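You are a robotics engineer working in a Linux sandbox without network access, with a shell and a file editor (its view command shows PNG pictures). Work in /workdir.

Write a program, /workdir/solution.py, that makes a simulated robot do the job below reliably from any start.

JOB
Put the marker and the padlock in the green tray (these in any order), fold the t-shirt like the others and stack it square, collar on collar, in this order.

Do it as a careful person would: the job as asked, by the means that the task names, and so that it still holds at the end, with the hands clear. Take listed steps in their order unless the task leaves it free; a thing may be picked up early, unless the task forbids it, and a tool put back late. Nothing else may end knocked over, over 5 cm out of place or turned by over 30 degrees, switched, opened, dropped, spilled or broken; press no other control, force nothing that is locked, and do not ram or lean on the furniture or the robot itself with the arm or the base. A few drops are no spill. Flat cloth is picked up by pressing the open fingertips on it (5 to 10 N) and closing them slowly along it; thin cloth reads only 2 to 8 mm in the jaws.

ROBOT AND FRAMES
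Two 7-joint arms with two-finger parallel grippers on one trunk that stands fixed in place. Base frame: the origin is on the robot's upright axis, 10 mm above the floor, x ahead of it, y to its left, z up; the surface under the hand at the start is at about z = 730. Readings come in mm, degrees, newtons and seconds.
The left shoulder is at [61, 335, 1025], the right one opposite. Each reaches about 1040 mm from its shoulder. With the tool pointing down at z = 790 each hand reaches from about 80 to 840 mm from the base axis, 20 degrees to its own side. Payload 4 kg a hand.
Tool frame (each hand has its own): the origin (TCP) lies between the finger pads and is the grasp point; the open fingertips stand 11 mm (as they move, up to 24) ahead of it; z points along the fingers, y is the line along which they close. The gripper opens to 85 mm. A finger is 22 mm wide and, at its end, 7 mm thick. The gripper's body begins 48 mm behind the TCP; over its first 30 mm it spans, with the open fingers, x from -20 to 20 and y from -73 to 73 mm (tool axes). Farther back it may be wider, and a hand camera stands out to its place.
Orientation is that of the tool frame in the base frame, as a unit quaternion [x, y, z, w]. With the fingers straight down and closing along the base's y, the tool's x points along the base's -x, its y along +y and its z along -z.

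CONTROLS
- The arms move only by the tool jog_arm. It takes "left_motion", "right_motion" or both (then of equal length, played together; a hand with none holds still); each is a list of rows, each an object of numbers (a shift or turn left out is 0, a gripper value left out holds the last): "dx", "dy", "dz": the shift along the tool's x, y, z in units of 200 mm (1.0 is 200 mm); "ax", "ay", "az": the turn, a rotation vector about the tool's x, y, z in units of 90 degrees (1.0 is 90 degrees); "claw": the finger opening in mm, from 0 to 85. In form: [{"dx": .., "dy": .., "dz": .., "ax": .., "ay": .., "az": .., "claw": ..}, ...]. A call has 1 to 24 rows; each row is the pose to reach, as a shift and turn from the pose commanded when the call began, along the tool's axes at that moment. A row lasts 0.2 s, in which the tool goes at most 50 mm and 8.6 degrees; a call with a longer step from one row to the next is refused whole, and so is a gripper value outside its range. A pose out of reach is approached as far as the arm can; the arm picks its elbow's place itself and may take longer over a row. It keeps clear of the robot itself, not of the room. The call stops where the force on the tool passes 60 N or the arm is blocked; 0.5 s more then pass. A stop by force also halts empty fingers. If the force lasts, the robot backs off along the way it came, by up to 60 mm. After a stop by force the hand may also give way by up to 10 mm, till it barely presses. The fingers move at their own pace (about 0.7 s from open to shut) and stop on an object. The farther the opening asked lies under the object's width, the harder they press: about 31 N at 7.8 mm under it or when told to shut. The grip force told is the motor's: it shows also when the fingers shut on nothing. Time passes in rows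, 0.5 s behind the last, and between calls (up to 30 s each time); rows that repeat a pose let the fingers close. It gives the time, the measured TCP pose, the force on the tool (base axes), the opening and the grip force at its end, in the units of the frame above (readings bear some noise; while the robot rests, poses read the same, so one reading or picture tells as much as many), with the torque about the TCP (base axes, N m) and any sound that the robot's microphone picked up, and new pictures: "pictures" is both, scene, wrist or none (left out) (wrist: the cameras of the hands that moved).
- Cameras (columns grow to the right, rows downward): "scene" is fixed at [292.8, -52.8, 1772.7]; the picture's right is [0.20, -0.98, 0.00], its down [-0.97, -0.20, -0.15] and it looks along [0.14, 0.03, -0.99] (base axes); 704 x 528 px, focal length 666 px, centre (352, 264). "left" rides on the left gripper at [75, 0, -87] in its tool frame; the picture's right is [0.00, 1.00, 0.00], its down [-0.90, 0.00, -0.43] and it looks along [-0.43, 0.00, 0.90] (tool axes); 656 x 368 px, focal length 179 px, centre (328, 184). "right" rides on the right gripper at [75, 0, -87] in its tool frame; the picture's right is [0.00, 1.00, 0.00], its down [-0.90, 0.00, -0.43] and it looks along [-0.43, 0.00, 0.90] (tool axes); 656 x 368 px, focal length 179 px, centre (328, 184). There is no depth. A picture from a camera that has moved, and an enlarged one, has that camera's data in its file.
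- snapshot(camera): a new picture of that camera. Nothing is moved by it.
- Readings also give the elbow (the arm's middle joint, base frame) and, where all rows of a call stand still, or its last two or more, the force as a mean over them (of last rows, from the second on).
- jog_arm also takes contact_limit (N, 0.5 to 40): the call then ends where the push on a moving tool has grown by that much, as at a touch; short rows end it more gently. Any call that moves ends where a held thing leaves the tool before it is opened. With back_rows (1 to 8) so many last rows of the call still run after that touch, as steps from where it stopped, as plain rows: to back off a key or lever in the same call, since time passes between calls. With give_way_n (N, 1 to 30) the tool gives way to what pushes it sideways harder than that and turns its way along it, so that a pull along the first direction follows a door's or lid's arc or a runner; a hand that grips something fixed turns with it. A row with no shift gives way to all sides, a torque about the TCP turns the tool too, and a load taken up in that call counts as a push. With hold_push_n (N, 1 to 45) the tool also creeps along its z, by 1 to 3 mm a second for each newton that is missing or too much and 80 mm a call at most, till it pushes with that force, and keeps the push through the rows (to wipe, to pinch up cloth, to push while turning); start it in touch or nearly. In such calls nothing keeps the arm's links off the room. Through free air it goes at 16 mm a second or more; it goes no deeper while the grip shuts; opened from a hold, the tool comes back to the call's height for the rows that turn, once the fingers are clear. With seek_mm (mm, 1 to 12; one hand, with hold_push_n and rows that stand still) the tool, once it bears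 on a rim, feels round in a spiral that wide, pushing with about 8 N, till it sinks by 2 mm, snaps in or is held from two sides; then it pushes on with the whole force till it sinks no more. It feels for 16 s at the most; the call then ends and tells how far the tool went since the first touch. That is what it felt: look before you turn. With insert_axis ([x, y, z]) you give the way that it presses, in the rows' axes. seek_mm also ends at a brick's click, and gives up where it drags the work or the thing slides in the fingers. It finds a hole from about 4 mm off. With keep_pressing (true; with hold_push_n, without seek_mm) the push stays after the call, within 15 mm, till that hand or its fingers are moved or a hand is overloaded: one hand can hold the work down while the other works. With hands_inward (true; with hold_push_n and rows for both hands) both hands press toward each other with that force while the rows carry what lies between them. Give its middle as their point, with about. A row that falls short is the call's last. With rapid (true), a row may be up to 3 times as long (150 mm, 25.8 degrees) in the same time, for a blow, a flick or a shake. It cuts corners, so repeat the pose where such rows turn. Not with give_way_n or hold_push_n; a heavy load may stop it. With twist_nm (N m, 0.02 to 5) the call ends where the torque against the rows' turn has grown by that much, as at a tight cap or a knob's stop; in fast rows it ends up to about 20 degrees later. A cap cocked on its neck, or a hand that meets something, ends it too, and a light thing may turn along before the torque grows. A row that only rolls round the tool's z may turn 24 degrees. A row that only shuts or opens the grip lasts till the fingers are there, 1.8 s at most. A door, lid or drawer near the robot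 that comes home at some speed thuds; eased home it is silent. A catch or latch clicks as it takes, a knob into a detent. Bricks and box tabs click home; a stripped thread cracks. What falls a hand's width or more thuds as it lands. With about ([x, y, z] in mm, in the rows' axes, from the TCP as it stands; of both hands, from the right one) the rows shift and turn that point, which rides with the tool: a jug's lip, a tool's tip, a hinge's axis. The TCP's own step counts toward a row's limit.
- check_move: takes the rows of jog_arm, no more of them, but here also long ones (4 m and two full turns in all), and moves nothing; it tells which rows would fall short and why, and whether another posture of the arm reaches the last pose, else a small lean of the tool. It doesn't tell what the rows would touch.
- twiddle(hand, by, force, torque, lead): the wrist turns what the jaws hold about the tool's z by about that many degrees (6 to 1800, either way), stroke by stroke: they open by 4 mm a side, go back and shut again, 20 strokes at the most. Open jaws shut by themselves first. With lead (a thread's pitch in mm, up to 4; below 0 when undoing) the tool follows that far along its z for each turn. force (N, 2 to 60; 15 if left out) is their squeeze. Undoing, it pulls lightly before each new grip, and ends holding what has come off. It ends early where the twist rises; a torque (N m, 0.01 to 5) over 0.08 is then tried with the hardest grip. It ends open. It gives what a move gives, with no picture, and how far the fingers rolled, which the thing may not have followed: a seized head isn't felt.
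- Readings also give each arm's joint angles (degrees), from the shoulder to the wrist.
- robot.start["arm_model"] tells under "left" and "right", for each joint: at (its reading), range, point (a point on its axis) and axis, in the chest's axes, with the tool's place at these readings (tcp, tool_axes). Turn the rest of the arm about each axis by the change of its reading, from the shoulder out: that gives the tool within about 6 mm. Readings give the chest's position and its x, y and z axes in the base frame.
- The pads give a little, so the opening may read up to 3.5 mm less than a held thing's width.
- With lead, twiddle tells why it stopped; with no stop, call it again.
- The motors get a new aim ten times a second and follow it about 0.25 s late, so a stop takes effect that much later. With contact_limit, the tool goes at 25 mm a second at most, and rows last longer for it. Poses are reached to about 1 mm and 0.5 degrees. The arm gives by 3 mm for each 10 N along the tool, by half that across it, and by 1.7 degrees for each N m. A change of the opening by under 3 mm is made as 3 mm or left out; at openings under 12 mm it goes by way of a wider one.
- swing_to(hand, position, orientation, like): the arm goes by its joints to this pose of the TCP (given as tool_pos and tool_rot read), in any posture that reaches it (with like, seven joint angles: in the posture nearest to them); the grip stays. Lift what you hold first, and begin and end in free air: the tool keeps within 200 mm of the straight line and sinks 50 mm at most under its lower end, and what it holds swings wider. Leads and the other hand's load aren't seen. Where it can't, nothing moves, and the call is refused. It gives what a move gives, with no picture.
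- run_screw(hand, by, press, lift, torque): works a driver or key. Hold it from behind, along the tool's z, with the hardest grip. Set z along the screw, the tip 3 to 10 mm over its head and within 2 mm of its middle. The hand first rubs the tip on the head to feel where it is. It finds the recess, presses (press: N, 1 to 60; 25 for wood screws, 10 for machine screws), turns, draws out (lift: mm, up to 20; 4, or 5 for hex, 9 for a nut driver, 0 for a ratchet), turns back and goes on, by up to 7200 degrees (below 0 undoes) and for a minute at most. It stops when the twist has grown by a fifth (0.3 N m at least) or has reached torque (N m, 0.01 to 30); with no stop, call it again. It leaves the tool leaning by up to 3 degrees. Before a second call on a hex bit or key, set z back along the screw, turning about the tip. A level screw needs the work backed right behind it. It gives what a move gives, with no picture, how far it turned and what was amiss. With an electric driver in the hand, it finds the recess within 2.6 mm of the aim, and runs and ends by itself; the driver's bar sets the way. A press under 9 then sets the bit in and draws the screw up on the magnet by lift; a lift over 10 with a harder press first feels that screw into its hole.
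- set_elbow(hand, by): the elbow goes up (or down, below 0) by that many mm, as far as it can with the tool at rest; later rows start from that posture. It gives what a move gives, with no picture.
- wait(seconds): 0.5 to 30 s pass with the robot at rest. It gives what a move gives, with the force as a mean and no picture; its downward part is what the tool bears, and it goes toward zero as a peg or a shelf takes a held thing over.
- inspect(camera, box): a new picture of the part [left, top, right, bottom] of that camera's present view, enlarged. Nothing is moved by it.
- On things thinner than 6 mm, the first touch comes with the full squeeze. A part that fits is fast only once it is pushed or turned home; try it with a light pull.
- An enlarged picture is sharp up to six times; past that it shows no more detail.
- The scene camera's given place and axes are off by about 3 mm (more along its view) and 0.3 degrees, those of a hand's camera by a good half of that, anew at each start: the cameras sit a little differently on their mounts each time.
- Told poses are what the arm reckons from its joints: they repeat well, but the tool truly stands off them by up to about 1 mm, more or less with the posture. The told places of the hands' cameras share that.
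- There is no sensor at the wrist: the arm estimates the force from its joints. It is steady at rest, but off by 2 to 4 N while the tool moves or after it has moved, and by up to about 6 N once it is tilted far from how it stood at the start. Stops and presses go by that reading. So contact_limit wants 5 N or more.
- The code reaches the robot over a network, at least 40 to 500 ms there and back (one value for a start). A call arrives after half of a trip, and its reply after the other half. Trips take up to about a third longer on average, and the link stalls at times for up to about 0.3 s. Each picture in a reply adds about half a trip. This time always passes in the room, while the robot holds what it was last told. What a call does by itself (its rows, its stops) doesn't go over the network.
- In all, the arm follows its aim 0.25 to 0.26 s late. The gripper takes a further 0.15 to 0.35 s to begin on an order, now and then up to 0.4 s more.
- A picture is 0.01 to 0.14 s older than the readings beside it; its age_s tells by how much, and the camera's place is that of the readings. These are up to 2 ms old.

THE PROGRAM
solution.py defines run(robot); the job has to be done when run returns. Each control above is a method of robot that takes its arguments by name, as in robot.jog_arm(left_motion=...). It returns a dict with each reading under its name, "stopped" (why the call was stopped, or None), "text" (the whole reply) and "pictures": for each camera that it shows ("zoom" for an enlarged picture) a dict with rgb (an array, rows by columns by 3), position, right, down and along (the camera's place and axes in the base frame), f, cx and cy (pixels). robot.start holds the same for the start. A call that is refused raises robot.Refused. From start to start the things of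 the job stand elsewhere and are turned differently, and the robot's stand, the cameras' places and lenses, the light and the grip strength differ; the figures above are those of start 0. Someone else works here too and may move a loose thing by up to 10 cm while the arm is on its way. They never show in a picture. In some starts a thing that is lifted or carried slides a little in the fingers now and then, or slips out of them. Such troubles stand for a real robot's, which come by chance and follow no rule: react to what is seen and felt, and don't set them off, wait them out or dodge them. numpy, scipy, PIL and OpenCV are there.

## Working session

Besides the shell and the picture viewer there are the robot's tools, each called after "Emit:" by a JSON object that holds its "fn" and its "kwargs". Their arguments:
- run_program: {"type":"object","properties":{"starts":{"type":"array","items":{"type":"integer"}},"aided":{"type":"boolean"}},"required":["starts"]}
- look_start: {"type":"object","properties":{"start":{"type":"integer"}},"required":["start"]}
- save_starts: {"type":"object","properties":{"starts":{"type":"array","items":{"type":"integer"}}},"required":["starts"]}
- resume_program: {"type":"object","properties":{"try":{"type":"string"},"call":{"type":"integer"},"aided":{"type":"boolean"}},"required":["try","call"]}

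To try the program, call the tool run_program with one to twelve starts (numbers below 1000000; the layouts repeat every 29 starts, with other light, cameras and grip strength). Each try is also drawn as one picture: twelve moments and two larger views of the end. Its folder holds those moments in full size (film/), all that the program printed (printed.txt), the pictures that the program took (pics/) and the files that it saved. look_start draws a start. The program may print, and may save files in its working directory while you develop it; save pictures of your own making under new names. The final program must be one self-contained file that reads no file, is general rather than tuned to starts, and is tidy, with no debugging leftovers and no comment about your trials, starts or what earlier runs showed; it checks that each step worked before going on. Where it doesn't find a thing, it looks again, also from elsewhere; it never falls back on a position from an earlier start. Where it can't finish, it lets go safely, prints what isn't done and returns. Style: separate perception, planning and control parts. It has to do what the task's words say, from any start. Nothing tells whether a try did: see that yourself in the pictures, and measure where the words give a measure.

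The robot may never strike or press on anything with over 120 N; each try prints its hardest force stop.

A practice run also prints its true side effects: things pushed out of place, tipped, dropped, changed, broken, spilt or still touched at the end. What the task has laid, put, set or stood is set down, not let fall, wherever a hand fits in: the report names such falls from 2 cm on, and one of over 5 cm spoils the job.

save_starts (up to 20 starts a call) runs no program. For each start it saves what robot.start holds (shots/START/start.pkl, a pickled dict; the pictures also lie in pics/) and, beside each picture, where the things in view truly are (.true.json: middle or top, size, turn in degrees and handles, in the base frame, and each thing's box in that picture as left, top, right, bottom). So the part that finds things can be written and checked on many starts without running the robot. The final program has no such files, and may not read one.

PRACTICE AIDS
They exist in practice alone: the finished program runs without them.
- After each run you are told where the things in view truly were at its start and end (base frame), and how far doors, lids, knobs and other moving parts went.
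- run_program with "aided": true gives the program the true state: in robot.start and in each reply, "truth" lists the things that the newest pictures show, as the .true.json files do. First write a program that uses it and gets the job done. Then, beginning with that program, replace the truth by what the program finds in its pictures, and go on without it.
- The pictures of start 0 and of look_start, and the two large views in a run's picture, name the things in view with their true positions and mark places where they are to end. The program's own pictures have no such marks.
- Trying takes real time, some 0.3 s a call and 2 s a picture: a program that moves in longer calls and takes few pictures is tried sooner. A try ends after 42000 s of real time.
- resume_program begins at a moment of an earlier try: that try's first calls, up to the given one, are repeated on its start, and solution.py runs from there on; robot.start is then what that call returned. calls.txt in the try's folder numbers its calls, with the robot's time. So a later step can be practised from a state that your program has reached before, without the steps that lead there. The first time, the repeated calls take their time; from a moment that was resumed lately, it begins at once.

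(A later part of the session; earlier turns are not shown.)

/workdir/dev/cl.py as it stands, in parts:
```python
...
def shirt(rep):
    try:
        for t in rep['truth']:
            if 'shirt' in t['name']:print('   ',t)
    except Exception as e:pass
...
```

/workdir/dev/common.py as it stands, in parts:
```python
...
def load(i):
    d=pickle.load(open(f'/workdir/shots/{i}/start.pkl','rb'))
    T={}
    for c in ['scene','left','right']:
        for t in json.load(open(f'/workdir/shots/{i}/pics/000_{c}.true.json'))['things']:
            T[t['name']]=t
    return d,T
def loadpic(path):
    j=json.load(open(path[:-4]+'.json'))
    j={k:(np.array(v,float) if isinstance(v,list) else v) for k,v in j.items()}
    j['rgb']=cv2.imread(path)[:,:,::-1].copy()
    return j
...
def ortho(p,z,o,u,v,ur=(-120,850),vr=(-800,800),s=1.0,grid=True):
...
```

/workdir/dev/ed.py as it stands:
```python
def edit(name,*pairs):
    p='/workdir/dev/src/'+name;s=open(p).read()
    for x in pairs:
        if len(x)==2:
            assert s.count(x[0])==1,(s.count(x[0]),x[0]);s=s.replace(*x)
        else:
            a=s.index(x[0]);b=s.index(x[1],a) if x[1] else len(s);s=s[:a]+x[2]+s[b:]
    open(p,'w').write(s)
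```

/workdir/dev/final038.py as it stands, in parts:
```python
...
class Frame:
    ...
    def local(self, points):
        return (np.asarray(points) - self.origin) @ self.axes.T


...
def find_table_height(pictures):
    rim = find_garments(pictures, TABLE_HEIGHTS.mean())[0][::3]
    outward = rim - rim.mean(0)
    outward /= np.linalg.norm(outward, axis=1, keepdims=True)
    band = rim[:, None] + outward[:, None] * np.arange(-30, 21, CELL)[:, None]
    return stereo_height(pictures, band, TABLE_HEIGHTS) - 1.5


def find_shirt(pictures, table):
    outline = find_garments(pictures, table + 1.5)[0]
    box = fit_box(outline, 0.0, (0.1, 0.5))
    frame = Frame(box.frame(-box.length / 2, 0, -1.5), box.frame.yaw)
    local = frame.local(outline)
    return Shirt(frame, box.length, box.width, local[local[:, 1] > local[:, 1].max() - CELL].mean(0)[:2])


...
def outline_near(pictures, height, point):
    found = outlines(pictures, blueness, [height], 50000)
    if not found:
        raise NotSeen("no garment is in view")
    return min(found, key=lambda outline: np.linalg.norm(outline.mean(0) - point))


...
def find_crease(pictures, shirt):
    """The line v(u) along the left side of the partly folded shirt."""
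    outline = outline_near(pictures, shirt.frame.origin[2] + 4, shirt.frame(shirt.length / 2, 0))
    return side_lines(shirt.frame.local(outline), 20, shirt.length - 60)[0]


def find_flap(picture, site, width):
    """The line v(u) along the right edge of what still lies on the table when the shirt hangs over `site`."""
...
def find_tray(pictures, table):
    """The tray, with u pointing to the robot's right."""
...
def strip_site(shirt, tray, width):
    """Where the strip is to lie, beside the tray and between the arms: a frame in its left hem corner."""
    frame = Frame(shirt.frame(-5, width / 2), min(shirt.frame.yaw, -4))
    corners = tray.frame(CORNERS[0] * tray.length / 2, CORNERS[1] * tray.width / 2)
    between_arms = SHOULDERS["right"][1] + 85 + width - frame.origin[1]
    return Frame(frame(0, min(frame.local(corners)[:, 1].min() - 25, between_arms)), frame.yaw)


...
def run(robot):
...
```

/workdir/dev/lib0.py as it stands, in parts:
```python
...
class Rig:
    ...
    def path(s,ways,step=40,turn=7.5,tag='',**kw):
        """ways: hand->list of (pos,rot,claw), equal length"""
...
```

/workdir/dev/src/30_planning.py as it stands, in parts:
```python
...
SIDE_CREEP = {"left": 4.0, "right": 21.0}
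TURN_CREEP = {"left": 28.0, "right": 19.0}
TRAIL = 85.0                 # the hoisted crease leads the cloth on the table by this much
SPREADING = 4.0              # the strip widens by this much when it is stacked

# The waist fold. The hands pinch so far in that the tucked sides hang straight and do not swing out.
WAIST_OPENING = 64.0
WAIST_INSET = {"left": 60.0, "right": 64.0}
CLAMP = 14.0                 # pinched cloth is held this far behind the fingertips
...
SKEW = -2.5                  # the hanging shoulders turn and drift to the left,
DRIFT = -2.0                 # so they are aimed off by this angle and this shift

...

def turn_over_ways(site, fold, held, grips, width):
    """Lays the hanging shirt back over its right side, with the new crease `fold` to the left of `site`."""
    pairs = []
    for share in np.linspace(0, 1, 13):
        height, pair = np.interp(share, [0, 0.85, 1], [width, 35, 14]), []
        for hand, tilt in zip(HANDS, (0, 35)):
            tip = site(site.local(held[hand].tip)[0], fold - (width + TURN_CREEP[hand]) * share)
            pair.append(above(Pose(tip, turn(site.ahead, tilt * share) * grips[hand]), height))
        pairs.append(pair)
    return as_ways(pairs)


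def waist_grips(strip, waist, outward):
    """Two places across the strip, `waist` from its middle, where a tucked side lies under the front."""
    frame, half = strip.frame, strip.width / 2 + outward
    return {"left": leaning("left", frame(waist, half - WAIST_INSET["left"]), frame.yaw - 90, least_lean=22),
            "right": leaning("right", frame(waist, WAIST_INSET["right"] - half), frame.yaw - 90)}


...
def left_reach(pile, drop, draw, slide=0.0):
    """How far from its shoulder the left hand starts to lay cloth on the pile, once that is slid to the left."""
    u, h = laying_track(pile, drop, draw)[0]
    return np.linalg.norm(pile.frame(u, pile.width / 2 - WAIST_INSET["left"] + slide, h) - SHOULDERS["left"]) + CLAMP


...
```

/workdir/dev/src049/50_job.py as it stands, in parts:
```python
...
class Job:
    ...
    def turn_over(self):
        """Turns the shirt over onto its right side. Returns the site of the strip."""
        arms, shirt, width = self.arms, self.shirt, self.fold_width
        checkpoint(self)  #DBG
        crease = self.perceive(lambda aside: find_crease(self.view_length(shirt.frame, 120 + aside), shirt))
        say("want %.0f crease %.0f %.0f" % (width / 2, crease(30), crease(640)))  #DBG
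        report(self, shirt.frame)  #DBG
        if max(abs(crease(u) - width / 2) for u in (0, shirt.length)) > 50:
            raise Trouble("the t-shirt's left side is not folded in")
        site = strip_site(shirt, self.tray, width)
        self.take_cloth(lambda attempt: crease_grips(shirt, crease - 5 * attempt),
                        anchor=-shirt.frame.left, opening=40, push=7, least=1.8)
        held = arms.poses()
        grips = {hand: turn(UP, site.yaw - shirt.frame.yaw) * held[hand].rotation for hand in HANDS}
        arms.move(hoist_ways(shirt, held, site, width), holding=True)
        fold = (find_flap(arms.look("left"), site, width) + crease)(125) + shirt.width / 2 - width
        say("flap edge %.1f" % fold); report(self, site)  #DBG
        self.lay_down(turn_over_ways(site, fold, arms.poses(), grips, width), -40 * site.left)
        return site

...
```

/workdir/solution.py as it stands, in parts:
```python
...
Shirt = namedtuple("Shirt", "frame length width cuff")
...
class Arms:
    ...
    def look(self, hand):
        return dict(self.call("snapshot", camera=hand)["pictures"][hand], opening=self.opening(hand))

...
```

```bash
cd /workdir && cat > dev/flap.py <<'EOF'
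import sys,glob;sys.path[:0]=['dev','.']
from common import *
import final038 as S
from multiprocessing import Pool
ld=lambda f,o=85:dict(loadpic(f),opening=o)
def one(run):
    cv2.setNumThreads(1)
    LL=sorted(glob.glob(f'{run}/pics/*_left.png'));R=sorted(glob.glob(f'{run}/pics/*_right.png'));bf=[f for f in R if f<LL[-1]]
    P=[ld(f) for f in LL[1:4]+R[1:4]]
    tab=S.find_table_height(P);tray=S.find_tray(P,tab)
    sh=S.find_shirt([ld(LL[-5]),ld(bf[-5])],tab);cr=S.find_crease([ld(LL[-4]),ld(bf[-4])],sh)
    site=S.strip_site(sh,tray,268);hp=ld(LL[-3],3);fl=S.find_flap(hp,site,268)
    sl=site.local(S.outline_near([ld(LL[-2]),ld(bf[-3])],tab+5,site(350,-130)))
    e=[(sl[abs(sl[:,0]-u)<6,1].max(),sl[abs(sl[:,0]-u)<6,1].min()) for u in (40,350,640)]
    im=ortho(hp,tab+2,site.origin,site.ahead,site.left,(-60,760),(-330,200),2.2,False)
    return [int(run[-3:]),sh.frame.yaw,site.local(sh.frame.origin)[1],cr(40),cr(640),fl(125),(fl(1)-fl(0))*500,*np.ravel(e),*[a-b for a,b in e]],im
if __name__=='__main__':
    runs=sorted(sum([glob.glob(f'runs/{a}*') for a in sys.argv[1:]],[]))
    res=Pool(4).map(one,runs);pickle.dump(res,open('out/flap.pkl','wb'))
    A=np.array([r[0] for r in res]);o=np.argsort(A[:,-1])
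    print('  id  yaw drag cr40 cr640 flap slope  L40  R40 L350 R350 L640 R640  w40 w350 w640')
    for r in A[np.r_[o[:3],o[-7:]]]:print(' '.join('%4.0f'%x for x in r))
    print(' '.join('%4.0f'%x for x in A.mean(0)));print(' '.join('%4.1f'%x for x in A.std(0)));print(' '.join('%4.1f'%x for x in np.corrcoef(A.T)[-1]))
    cv2.imwrite('out/o.png',np.hstack([res[i][1] for i in np.r_[o[:2],o[-3:]]])[...,::-1])
EOF
OMP_NUM_THREADS=1 python dev/flap.py 038 039 040 048 049
```

```text
  id  yaw drag cr40 cr640 flap slope  L40  R40 L350 R350 L640 R640  w40 w350 w640
 301    0 -247  139  139  -65   -2   -4 -275    4 -257    6 -249  271  261  255
 328   -1 -209  137  137  -67    1  -14 -281   -8 -265   -4 -259  267  257  255
 324    0 -202  138  134  -67    4  -20 -283   -6 -263    2 -255  263  257  257
 320   -3 -279  138  129  -71    6  -25 -295  -14 -279   -4 -274  269  265  271
 409   -7 -273  137  146  -76  -12  -10 -295   -3 -271    8 -265  285  268  272
 318   -3 -197  139  137  -61   21   -4 -279    4 -269    8 -265  275  273  273
 315   -5 -275  136  134  -80    7  -24 -298  -11 -287   -8 -282  274  276  274
 413    4 -122  138  138  -76    6  -20 -293   -4 -275    6 -269  273  271  275
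 407   -3 -277  143  140  -81    5   -1 -284    7 -271   13 -270  283  277  283
 416    1 -114  146  133  -89   35   -9 -285   -3 -284    2 -281  277  281  283
 341   -1 -213  138  136  -68    3  -10 -284   -3 -267    2 -262  273  264  264
48.9  3.8 56.7  3.2  5.0  7.0 10.3  6.5  7.0  5.2  6.6  5.5  7.6  5.8  5.2  6.4
 0.3  0.0 -0.1  0.3  0.0 -0.6  0.4 -0.1 -0.3  0.0 -0.6  0.2 -0.7  0.3  0.8  1.0
```

View /workdir/out/o.png

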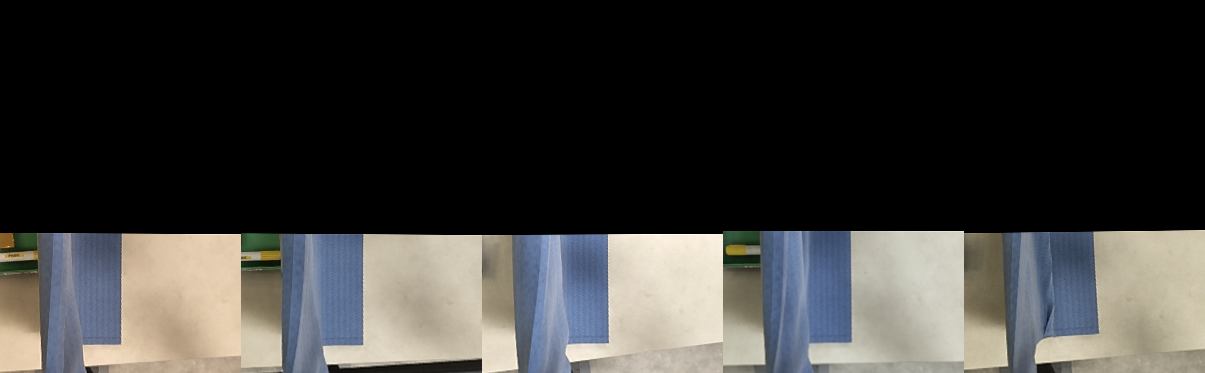

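```bash
cd /workdir && python - <<'EOF'
import pickle,numpy as np
np.set_printoptions(precision=2,suppress=True,linewidth=200)
A=np.array([r[0] for r in pickle.load(open('out/flap.pkl','rb'))])
N='id yaw drag cr40 cr640 flap slope L40 R40 L350 R350 L640 R640 w40 w350 w640'.split();c=lambda n:A[:,N.index(n)]
def fit(y,xs,m=slice(None)):
    X=np.c_[np.ones(len(A)),np.array([c(x)-c(x).mean() for x in xs]).T][m];Y=c(y)[m]
    b=np.linalg.lstsq(X,Y,rcond=None)[0];r=Y-X@b;se=np.sqrt(np.diag(np.linalg.inv(X.T@X)))*r.std()
    print(y,xs,b,'se',se[1:],'sd %.1f->%.1f max %.0f'%(Y.std(),r.std(),abs(r).max()))
for y in('w40','w350','w640'):
    fit(y,['flap','slope','cr40','cr640','drag','yaw'])
for y in('w40','w350','w640'):
    fit(y,['flap','slope']);
fit('w640',['flap','slope'],c('id')!=416)
for y in ('L40','R40','L640','R640'):fit(y,['flap','slope','cr40','cr640'])
fit('flap',['cr40','cr640','drag','yaw']);fit('slope',['cr40','cr640','drag','yaw'])
EOF
```

```text
w40 ['flap', 'slope', 'cr40', 'cr640', 'drag', 'yaw'] [273.36  -0.26   0.01  -0.43   0.    -0.01  -0.56] se [0.11 0.08 0.25 0.16 0.01 0.18] sd 5.8->4.7 max 12
w350 ['flap', 'slope', 'cr40', 'cr640', 'drag', 'yaw'] [264.25  -0.28   0.04   0.37  -0.13   0.     0.01] se [0.1  0.08 0.23 0.15 0.01 0.17] sd 5.2->4.4 max 11
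w640 ['flap', 'slope', 'cr40', 'cr640', 'drag', 'yaw'] [263.54  -0.43   0.18   0.29  -0.14  -0.04   0.06] se [0.11 0.08 0.25 0.16 0.01 0.18] sd 6.4->4.7 max 12
w40 ['flap', 'slope'] [273.36  -0.27  -0.07] se [0.12 0.08] sd 5.8->5.5 max 10
w350 ['flap', 'slope'] [264.25  -0.27   0.11] se [0.1  0.07] sd 5.2->4.6 max 13
w640 ['flap', 'slope'] [263.54  -0.43   0.16] se [0.11 0.07] sd 6.4->5.1 max 13
w640 ['flap', 'slope'] [263.38  -0.38   0.12] se [0.11 0.08] sd 5.8->5.0 max 14
L40 ['flap', 'slope', 'cr40', 'cr640'] [-10.48   0.41   0.15   0.51   0.11] se [0.13 0.1  0.28 0.18] sd 6.5->5.7 max 13
R40 ['flap', 'slope', 'cr40', 'cr640'] [-283.84    0.7     0.14    1.15    0.08] se [0.1  0.07 0.21 0.13] sd 7.0->4.2 max 10
L640 ['flap', 'slope', 'cr40', 'cr640'] [ 1.98  0.39 -0.02  0.65  0.34] se [0.1  0.07 0.21 0.13] sd 5.5->4.2 max 12
R640 ['flap', 'slope', 'cr40', 'cr640'] [-261.56    0.82   -0.16    0.48    0.32] se [0.09 0.07 0.2  0.13] sd 7.6->4.1 max 9
flap ['cr40', 'cr640', 'drag', 'yaw'] [-67.91  -0.45  -0.26  -0.01   0.21] se [0.33 0.21 0.02 0.26] sd 7.0->6.7 max 17
slope ['cr40', 'cr640', 'drag', 'yaw'] [ 2.76  1.23 -0.52  0.03 -0.18] se [0.42 0.28 0.03 0.34] sd 10.3->8.8 max 43
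```

```bash
cd /workdir && cat > /tmp/e5.py <<'EOF'
import sys; sys.path.insert(0,'/workdir/dev')
from ed import edit
edit('30_planning.py',
('WAIST_INSET = {"left": 60.0, "right": 64.0}','WAIST_GRIP = {"left": 77.0, "right": -68.0}'),
('# The waist fold. The hands pinch so far in that the tucked sides hang straight and do not swing out.\n','# The waist fold. Each hand pinches so far left of the strip\'s middle that the tucked side hangs straight from it.\n'),
('TURN_CREEP = {"left": 28.0, "right": 19.0}','TURN_CREEP = {"left": 23.0, "right": 13.0}'),
('SPREADING = 4.0 ','''FLAP_EDGE = -68.0            # about where the edge of that cloth then lies, to the left of the strip's site
FLAP_GRIP = 0.3              # it slides as the shirt is laid back, and keeps this share of its offset from there
SPREADING = 4.0 '''),
('def turn_over_ways(','''def second_crease(shirt, crease, edge, width):
    """The line v(u) over the site that leaves `width` of cloth up to the first crease; `edge` is that of the flap."""
    return FLAP_EDGE + FLAP_GRIP * (edge - FLAP_EDGE) + shirt.width / 2 + crease(shirt.length / 5) - width


def turn_over_ways('''),
('with the new crease `fold` to the left of `site`.','with the new crease along v = fold(u) over `site`.'),
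('''            tip = site(site.local(held[hand].tip)[0], fold - (width + TURN_CREEP[hand]) * share)
''','''            u = site.local(held[hand].tip)[0]
            tip = site(u, fold(u) - (width + TURN_CREEP[hand]) * share)
'''),
('    frame, half = strip.frame, strip.width / 2 + outward\n','    frame = strip.frame\n'),
('half - WAIST_INSET["left"]','WAIST_GRIP["left"] + outward'),
('WAIST_INSET["right"] - half','WAIST_GRIP["right"] - outward'),
('pile.width / 2 - WAIST_INSET["left"] + slide','WAIST_GRIP["left"] + DRIFT + slide'),
('DRIFT = -2.0','DRIFT = -4.0'))
edit('50_job.py',
('''fold = (find_flap(arms.look("left"), site, width) + crease)(125) + shirt.width / 2 - width''','''fold = second_crease(shirt, crease, find_flap(arms.look("left"), site, width), width)'''))
EOF
python /tmp/e5.py; python dev/final.py; cp -r dev/src dev/src050; cp solution.py dev/final050.py
python - <<'EOF'
import solution as S,numpy as np
P=np.polynomial.Polynomial
f=S.second_crease(S.Shirt(None,705.,np.float64(498),None),P([138,0]),P([-98,.07]),np.float64(268));print(type(f),f(30),f(640))
EOF
```

```text
undefined set()
unused {None, '__call__', 'run', '_', '__init__'}
1134 lines; long: []
<class 'numpy.polynomial.polynomial.Polynomial'> 42.63 55.44
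```

Emit:
{"fn": "run_program", "kwargs": {"starts": [436,437,438,440,445,449,451,453,457,460,463,466], "aided": false}}

```text
start 436: the program ran to its end; ended at 186 s after 88 calls; force stops 0; side effects: none; picture: runs/050_start436/film.png
truly, at the start (base frame, mm): marker middle [473.0, 297.0, 747.0], turned -158.0 degrees; finds top [528.0, 100.0, 742.0], turned -93.0 degrees; padlock middle [325.0, 147.0, 746.0], turned -35.0 degrees; blue t-shirt middle [643.0, -297.0, 740.0], its own corners (two of the hem, then the upper outer ends) [[264.0, -526.0, 739.0], [289.0, -30.0, 739.0], [843.0, 56.0, 739.0], [807.0, -667.0, 739.0]], the middle of its top edge [956.0, -312.0, 739.0], 100% lying open; green tray middle [528.0, 100.0, 753.0], turned -93.0 degrees
truly, at the end (base frame, mm): marker middle [492.0, 51.0, 767.0], turned 86.0 degrees; finds top [522.0, 100.0, 742.0], turned -94.0 degrees; padlock middle [534.0, 64.0, 750.0], turned -4.0 degrees; blue t-shirt middle [643.0, -297.0, 740.0], its own corners (two of the hem, then the upper outer ends) [[264.0, -526.0, 739.0], [289.0, -30.0, 739.0], [843.0, 56.0, 739.0], [807.0, -667.0, 739.0]], the middle of its top edge [956.0, -312.0, 739.0], 100% lying open; green tray middle [522.0, 100.0, 753.0], turned -94.0 degrees
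Trying again: the fingers did not come down beside the marker.
Trying again: the fingers did not come down beside the marker.
Trying again: the fingers did not come down beside the marker.
Trying again: the fingers did not come down beside the marker.
Trying again: the fingers did not come down beside the marker.
Not done: putting the marker and the padlock in the tray, folding and stacking the t-shirt (the marker is not in the tray).

start 437: the program ran to its end; ended at 232 s after 102 calls; force stops 0; side effects: none; picture: runs/050_start437/film.png
truly, at the start (base frame, mm): marker middle [310.0, 31.0, 757.0], turned 15.0 degrees; finds top [488.0, 136.0, 752.0], turned -84.0 degrees; padlock middle [349.0, 279.0, 756.0], turned 116.0 degrees; blue t-shirt middle [662.0, -239.0, 750.0], its own corners (two of the hem, then the upper outer ends) [[322.0, -524.0, 750.0], [271.0, -29.0, 750.0], [806.0, 140.0, 749.0], [880.0, -580.0, 749.0]], the middle of its top edge [974.0, -207.0, 750.0], 100% lying open; green tray middle [488.0, 136.0, 763.0], turned -84.0 degrees
truly, at the end (base frame, mm): marker middle [519.0, 127.0, 761.0], turned -89.0 degrees; finds top [488.0, 136.0, 752.0], turned -84.0 degrees; padlock middle [469.0, 176.0, 760.0], turned 5.0 degrees; blue t-shirt middle [515.0, -702.0, 801.0], its own corners (two of the hem, then the upper outer ends) [[665.0, -614.0, 789.0], [668.0, -714.0, 794.0], [606.0, -691.0, 813.0], [586.0, -689.0, 805.0]], the middle of its top edge [689.0, -678.0, 789.0], 27% lying open; green tray middle [488.0, 136.0, 763.0], turned -84.0 degrees
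Trying again: the jaws read 0.0 mm, which is not the padlock.

start 438: the program ran to its end; ended at 212 s after 93 calls; force stops 0; side effects: none; picture: runs/050_start438/film.png
truly, at the start (base frame, mm): marker middle [382.0, 4.0, 745.0], turned 7.0 degrees; finds top [581.0, 47.0, 740.0], turned -97.0 degrees; padlock middle [512.0, 231.0, 744.0], turned 52.0 degrees; blue t-shirt middle [668.0, -356.0, 738.0], its own corners (two of the hem, then the upper outer ends) [[273.0, -559.0, 737.0], [333.0, -65.0, 737.0], [892.0, -18.0, 737.0], [805.0, -737.0, 737.0]], the middle of its top edge [979.0, -394.0, 737.0], 100% lying open; green tray middle [581.0, 47.0, 751.0], turned -97.0 degrees
truly, at the end (base frame, mm): marker middle [555.0, 36.0, 749.0], turned -97.0 degrees; finds top [581.0, 47.0, 740.0], turned -97.0 degrees; padlock middle [602.0, 88.0, 748.0], turned -7.0 degrees; blue t-shirt middle [410.0, -763.0, 788.0], its own corners (two of the hem, then the upper outer ends) [[555.0, -741.0, 777.0], [561.0, -839.0, 779.0], [492.0, -728.0, 800.0], [486.0, -786.0, 783.0]], the middle of its top edge [587.0, -774.0, 777.0], 27% lying open; green tray middle [581.0, 47.0, 751.0], turned -97.0 degrees

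start 440: the program ran to its end; ended at 210 s after 95 calls; force stops 0; side effects: none; picture: runs/050_start440/film.png
truly, at the start (base frame, mm): marker middle [364.0, 292.0, 744.0], turned -151.0 degrees; finds top [514.0, 214.0, 738.0], turned -90.0 degrees; padlock middle [398.0, 140.0, 742.0], turned -86.0 degrees; blue t-shirt middle [651.0, -175.0, 737.0], its own corners (two of the hem, then the upper outer ends) [[285.0, -426.0, 736.0], [282.0, 71.0, 736.0], [831.0, 188.0, 736.0], [836.0, -536.0, 736.0]], the middle of its top edge [964.0, -173.0, 736.0], 100% lying open; green tray middle [514.0, 214.0, 749.0], turned -90.0 degrees
truly, at the end (base frame, mm): marker middle [491.0, 225.0, 748.0], turned 90.0 degrees; finds top [514.0, 214.0, 738.0], turned -90.0 degrees; padlock middle [529.0, 172.0, 746.0], turned -179.0 degrees; blue t-shirt middle [455.0, -628.0, 789.0], its own corners (two of the hem, then the upper outer ends) [[569.0, -600.0, 778.0], [622.0, -671.0, 778.0], [514.0, -579.0, 810.0], [534.0, -650.0, 779.0]], the middle of its top edge [628.0, -605.0, 775.0], 26% lying open; green tray middle [514.0, 214.0, 749.0], turned -90.0 degrees; folded blue t-shirt middle [463.0, -616.0, 764.0], turned -84.0 degrees; folded blue t-shirt middle [477.0, -609.0, 744.0], turned -85.0 degrees

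start 445: the program ran to its end; ended at 268 s after 110 calls; force stops 0; side effects: none; picture: runs/050_start445/film.png
truly, at the start (base frame, mm): marker middle [359.0, 257.0, 748.0], turned 29.0 degrees; finds top [536.0, 299.0, 742.0], turned -89.0 degrees; padlock middle [346.0, 422.0, 746.0], turned -177.0 degrees; blue t-shirt middle [680.0, -88.0, 740.0], its own corners (two of the hem, then the upper outer ends) [[319.0, -345.0, 740.0], [308.0, 152.0, 740.0], [854.0, 278.0, 740.0], [871.0, -446.0, 740.0]], the middle of its top edge [993.0, -81.0, 740.0], 100% lying open; green tray middle [536.0, 299.0, 753.0], turned -89.0 degrees
truly, at the end (base frame, mm): marker middle [564.0, 286.0, 752.0], turned -92.0 degrees; finds top [536.0, 299.0, 742.0], turned -89.0 degrees; padlock middle [522.0, 336.0, 750.0], turned -180.0 degrees; blue t-shirt middle [484.0, -530.0, 792.0], its own corners (two of the hem, then the upper outer ends) [[632.0, -488.0, 782.0], [653.0, -600.0, 783.0], [560.0, -491.0, 801.0], [566.0, -551.0, 789.0]], the middle of its top edge [656.0, -509.0, 779.0], 26% lying open; folded blue t-shirt middle [490.0, -527.0, 768.0], turned -86.0 degrees; folded blue t-shirt middle [505.0, -523.0, 747.0], turned -87.0 degrees; green tray middle [536.0, 299.0, 753.0], turned -89.0 degrees
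Trying again: the fingers did not come down beside the padlock.
Trying again: what was held slipped out of the fingers.

start 449: the program ran to its end; ended at 211 s after 93 calls; force stops 0; side effects: none; picture: runs/050_start449/film.png
truly, at the start (base frame, mm): marker middle [323.0, 224.0, 753.0], turned 7.0 degrees; finds top [474.0, 264.0, 748.0], turned -90.0 degrees; padlock middle [301.0, 327.0, 752.0], turned -73.0 degrees; blue t-shirt middle [606.0, -127.0, 746.0], its own corners (two of the hem, then the upper outer ends) [[237.0, -373.0, 746.0], [240.0, 125.0, 746.0], [791.0, 234.0, 745.0], [785.0, -490.0, 745.0]], the middle of its top edge [919.0, -129.0, 745.0], 100% lying open; green tray middle [474.0, 264.0, 759.0], turned -90.0 degrees
truly, at the end (base frame, mm): marker middle [446.0, 249.0, 758.0], turned -90.0 degrees; finds top [473.0, 264.0, 748.0], turned -91.0 degrees; padlock middle [485.0, 304.0, 756.0], turned -180.0 degrees; blue t-shirt middle [392.0, -555.0, 797.0], its own corners (two of the hem, then the upper outer ends) [[538.0, -523.0, 785.0], [523.0, -592.0, 790.0], [464.0, -505.0, 803.0], [466.0, -575.0, 790.0]], the middle of its top edge [567.0, -544.0, 785.0], 26% lying open; folded blue t-shirt middle [403.0, -555.0, 773.0], turned -87.0 degrees; folded blue t-shirt middle [418.0, -552.0, 753.0], turned -89.0 degrees; green tray middle [473.0, 264.0, 759.0], turned -91.0 degrees

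start 451: the program ran to its end; ended at 223 s after 93 calls; force stops 0; side effects: none; picture: runs/050_start451/film.png
truly, at the start (base frame, mm): marker middle [352.0, 183.0, 748.0], turned 27.0 degrees; finds top [504.0, 232.0, 743.0], turned -83.0 degrees; padlock middle [318.0, 302.0, 747.0], turned -59.0 degrees; blue t-shirt middle [683.0, -140.0, 741.0], its own corners (two of the hem, then the upper outer ends) [[347.0, -430.0, 740.0], [290.0, 64.0, 740.0], [822.0, 241.0, 740.0], [906.0, -479.0, 740.0]], the middle of its top edge [994.0, -104.0, 740.0], 100% lying open; green tray middle [504.0, 232.0, 754.0], turned -83.0 degrees
truly, at the end (base frame, mm): marker middle [480.0, 215.0, 752.0], turned -83.0 degrees; finds top [504.0, 232.0, 743.0], turned -83.0 degrees; padlock middle [512.0, 275.0, 751.0], turned -173.0 degrees; blue t-shirt middle [528.0, -620.0, 793.0], its own corners (two of the hem, then the upper outer ends) [[658.0, -603.0, 782.0], [651.0, -662.0, 801.0], [604.0, -575.0, 818.0], [634.0, -613.0, 793.0]], the middle of its top edge [695.0, -580.0, 780.0], 28% lying open; green tray middle [504.0, 232.0, 754.0], turned -83.0 degrees; folded blue t-shirt middle [536.0, -619.0, 768.0], turned -80.0 degrees; folded blue t-shirt middle [550.0, -614.0, 748.0], turned -81.0 degrees
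Not done: folding and stacking the t-shirt (the stack is 27 mm larger than the pile was).
Not done: leaving the pile square in its place, with the hands clear (the stack is 26 mm larger than the pile was).

start 453: the program ran to its end; ended at 213 s after 93 calls; force stops 0; side effects: none; picture: runs/050_start453/film.png
truly, at the start (base frame, mm): marker middle [376.0, 141.0, 753.0], turned -8.0 degrees; finds top [575.0, 166.0, 747.0], turned -95.0 degrees; padlock middle [433.0, 232.0, 751.0], turned 7.0 degrees; blue t-shirt middle [673.0, -235.0, 745.0], its own corners (two of the hem, then the upper outer ends) [[285.0, -448.0, 745.0], [331.0, 47.0, 745.0], [888.0, 109.0, 745.0], [821.0, -612.0, 744.0]], the middle of its top edge [985.0, -264.0, 745.0], 100% lying open; green tray middle [575.0, 166.0, 758.0], turned -95.0 degrees
truly, at the end (base frame, mm): marker middle [548.0, 154.0, 757.0], turned -95.0 degrees; finds top [575.0, 166.0, 747.0], turned -95.0 degrees; padlock middle [592.0, 206.0, 755.0], turned -5.0 degrees; blue t-shirt middle [432.0, -674.0, 796.0], its own corners (two of the hem, then the upper outer ends) [[574.0, -647.0, 784.0], [586.0, -721.0, 790.0], [507.0, -635.0, 811.0], [517.0, -681.0, 787.0]], the middle of its top edge [607.0, -687.0, 784.0], 26% lying open; green tray middle [575.0, 166.0, 758.0], turned -95.0 degrees; folded blue t-shirt middle [439.0, -674.0, 772.0], turned -91.0 degrees; folded blue t-shirt middle [454.0, -669.0, 752.0], turned -92.0 degrees

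start 457: the program ran to its end; ended at 211 s after 93 calls; force stops 0; side effects: none; picture: runs/050_start457/film.png
truly, at the start (base frame, mm): marker middle [377.0, 92.0, 753.0], turned 17.0 degrees; finds top [552.0, 132.0, 747.0], turned -94.0 degrees; padlock middle [407.0, 262.0, 751.0], turned 20.0 degrees; blue t-shirt middle [658.0, -267.0, 745.0], its own corners (two of the hem, then the upper outer ends) [[273.0, -488.0, 745.0], [310.0, 8.0, 745.0], [866.0, 80.0, 745.0], [813.0, -642.0, 744.0]], the middle of its top edge [970.0, -290.0, 745.0], 100% lying open; green tray middle [552.0, 132.0, 758.0], turned -94.0 degrees
truly, at the end (base frame, mm): marker middle [528.0, 125.0, 757.0], turned -94.0 degrees; finds top [552.0, 132.0, 747.0], turned -94.0 degrees; padlock middle [570.0, 176.0, 755.0], turned -5.0 degrees; blue t-shirt middle [428.0, -687.0, 796.0], its own corners (two of the hem, then the upper outer ends) [[564.0, -663.0, 787.0], [576.0, -713.0, 789.0], [501.0, -637.0, 813.0], [498.0, -707.0, 787.0]], the middle of its top edge [603.0, -688.0, 784.0], 26% lying open; green tray middle [552.0, 132.0, 758.0], turned -94.0 degrees; folded blue t-shirt middle [432.0, -686.0, 772.0], turned -91.0 degrees

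start 460: the program ran to its end; ended at 241 s after 98 calls; force stops 0; side effects: none; picture: runs/050_start460/film.png
truly, at the start (base frame, mm): marker middle [520.0, 277.0, 749.0], turned 140.0 degrees; finds top [624.0, 110.0, 744.0], turned -95.0 degrees; padlock middle [477.0, 64.0, 748.0], turned -129.0 degrees; blue t-shirt middle [722.0, -291.0, 742.0], its own corners (two of the hem, then the upper outer ends) [[333.0, -504.0, 742.0], [380.0, -9.0, 742.0], [937.0, 52.0, 741.0], [869.0, -669.0, 741.0]], the middle of its top edge [1034.0, -321.0, 742.0], 100% lying open; green tray middle [624.0, 110.0, 755.0], turned -95.0 degrees
truly, at the end (base frame, mm): marker middle [602.0, 123.0, 753.0], turned 84.0 degrees; finds top [624.0, 110.0, 744.0], turned -95.0 degrees; padlock middle [635.0, 71.0, 752.0], turned 175.0 degrees; blue t-shirt middle [482.0, -708.0, 794.0], its own corners (two of the hem, then the upper outer ends) [[614.0, -682.0, 790.0], [624.0, -785.0, 794.0], [579.0, -706.0, 805.0], [562.0, -695.0, 784.0]], the middle of its top edge [656.0, -721.0, 781.0], 27% lying open; green tray middle [624.0, 110.0, 755.0], turned -95.0 degrees

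start 463: the program ran to its end; ended at 231 s after 93 calls; force stops 0; side effects: none; picture: runs/050_start463/film.png
truly, at the start (base frame, mm): marker middle [400.0, 103.0, 746.0], turned -12.0 degrees; finds top [564.0, 202.0, 740.0], turned -93.0 degrees; padlock middle [444.0, 210.0, 744.0], turned -18.0 degrees; blue t-shirt middle [680.0, -194.0, 739.0], its own corners (two of the hem, then the upper outer ends) [[300.0, -424.0, 738.0], [325.0, 73.0, 738.0], [880.0, 158.0, 738.0], [843.0, -565.0, 738.0]], the middle of its top edge [992.0, -210.0, 738.0], 100% lying open; green tray middle [564.0, 202.0, 751.0], turned -93.0 degrees
truly, at the end (base frame, mm): marker middle [538.0, 189.0, 750.0], turned -93.0 degrees; finds top [564.0, 202.0, 740.0], turned -93.0 degrees; padlock middle [580.0, 245.0, 748.0], turned -3.0 degrees; blue t-shirt middle [445.0, -649.0, 790.0], its own corners (two of the hem, then the upper outer ends) [[577.0, -627.0, 777.0], [582.0, -682.0, 790.0], [513.0, -590.0, 803.0], [524.0, -678.0, 782.0]], the middle of its top edge [620.0, -647.0, 777.0], 26% lying open; green tray middle [564.0, 202.0, 751.0], turned -93.0 degrees; folded blue t-shirt middle [459.0, -646.0, 766.0], turned -89.0 degrees; folded blue t-shirt middle [473.0, -642.0, 746.0], turned -90.0 degrees

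start 466: the program ran to its end; ended at 246 s after 93 calls; force stops 0; side effects: none; picture: runs/050_start466/film.png
truly, at the start (base frame, mm): marker middle [364.0, -14.0, 741.0], turned 15.0 degrees; finds top [543.0, 91.0, 736.0], turned -84.0 degrees; padlock middle [404.0, 234.0, 740.0], turned 116.0 degrees; blue t-shirt middle [717.0, -283.0, 734.0], its own corners (two of the hem, then the upper outer ends) [[377.0, -568.0, 733.0], [326.0, -73.0, 733.0], [861.0, 96.0, 733.0], [935.0, -625.0, 733.0]], the middle of its top edge [1028.0, -251.0, 733.0], 100% lying open; green tray middle [543.0, 91.0, 747.0], turned -84.0 degrees
truly, at the end (base frame, mm): marker middle [519.0, 77.0, 746.0], turned -84.0 degrees; finds top [543.0, 91.0, 736.0], turned -84.0 degrees; padlock middle [553.0, 136.0, 744.0], turned 6.0 degrees; blue t-shirt middle [565.0, -738.0, 786.0], its own corners (two of the hem, then the upper outer ends) [[695.0, -707.0, 774.0], [718.0, -761.0, 777.0], [638.0, -688.0, 805.0], [647.0, -730.0, 794.0]], the middle of its top edge [737.0, -717.0, 773.0], 27% lying open; green tray middle [543.0, 91.0, 747.0], turned -84.0 degrees
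```

```bash
cd /workdir && python dev/shape.py 050 | head -14; M=b python dev/fin2.py 050
```

```text
runs/050_start436 NotSeen('no garment is in view')
 437   -2    8  481  131 -134  133 -133  133 -135  138 -140   70  -81   70  -82  138 -145
 438   -5   -4  438  130 -135  133 -131  128 -132  137 -141   71  -82   78  -75  138 -148
 440   -3    6  443  129 -130  129 -130  132 -129  129 -140   79  -74   72  -81  138 -150
 445   -2    4  485  130 -132  130 -132  130 -132  132 -138   77  -78   85  -66  139 -137
 449   -2    3  395  126 -134  130 -130  130 -131  133 -135   75  -76   80  -71  138 -139
 451   -3   10  505  130 -135  133 -133  133 -134  131 -138   76  -77   84  -64  157 -144
 453   -3   -1  443  126 -132  129 -130  132 -130  133 -137   67  -84   63  -84  138 -141
 457   -3   -1  440  132 -134  133 -131  128 -131  135 -138   75  -80   79  -73  139 -142
 460   -3   -3  500  135 -141  137 -136  132 -135  135 -140   56  -89   48  -83  142 -154
 463   -2    1  451  124 -133  127 -129  131 -128  133 -134   72  -79   74  -77  138 -141
 466   -2    7  541  127 -133  130 -130  130 -130  133 -134   71  -81   76  -76  139 -142
 451   -3    3  466  129 -134  131 -132  131 -131  133 -138   72  -80   73  -76  140 -144
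 9.6  0.9  4.5 38.9  3.0  2.7  2.6  1.9  1.7  2.3  2.5  2.4  6.1  3.9 10.1  6.4  5.5  4.9
runs/050_start436 NotSeen('no garment is in view')
050_start437 pile 351x273 stack 359x275 end 361x276 | over L 1 R 8 far 12 near -3 | moved [17. -8.] turned 2 1
050_start438 pile 352x272 stack 364x270 end 363x271 | over L 2 R 12 far 8 near 8 | moved [ 8. -1.] turned 3 0
050_start440 pile 354x274 stack 366x273 end 366x276 | over L 1 R 13 far 9 near 5 | moved [ 11. -10.] turned 1 0
050_start445 pile 354x273 stack 367x269 end 368x269 | over L 3 R 0 far 14 near 9 | moved [ 9. -0.] turned 3 2
050_start449 pile 352x273 stack 372x267 end 362x267 | over L 2 R 2 far 8 near 21 | moved [5. 4.] turned 3 0
050_start451 pile 355x274 stack 361x280 end 359x278 | over L 20 R 7 far 8 near 9 | moved [ 9. -0.] turned 5 2
050_start453 pile 354x272 stack 362x268 end 361x270 | over L 2 R 5 far 8 near 9 | moved [12. -5.] turned 4 0
050_start457 pile 358x276 stack 368x270 end 364x269 | over L 1 R 4 far 13 near 2 | moved [18. -1.] turned 3 0
050_start460 pile 350x271 stack 362x279 end 359x280 | over L 6 R 19 far 9 near 9 | moved [15. -4.] turned 1 0
050_start463 pile 352x272 stack 361x266 end 360x267 | over L 2 R 5 far 4 near 13 | moved [ 4. -2.] turned 2 0
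050_start466 pile 351x272 stack 360x271 end 359x272 | over L 2 R 6 far 11 near -1 | moved [13. -2.] turned 1 0
```

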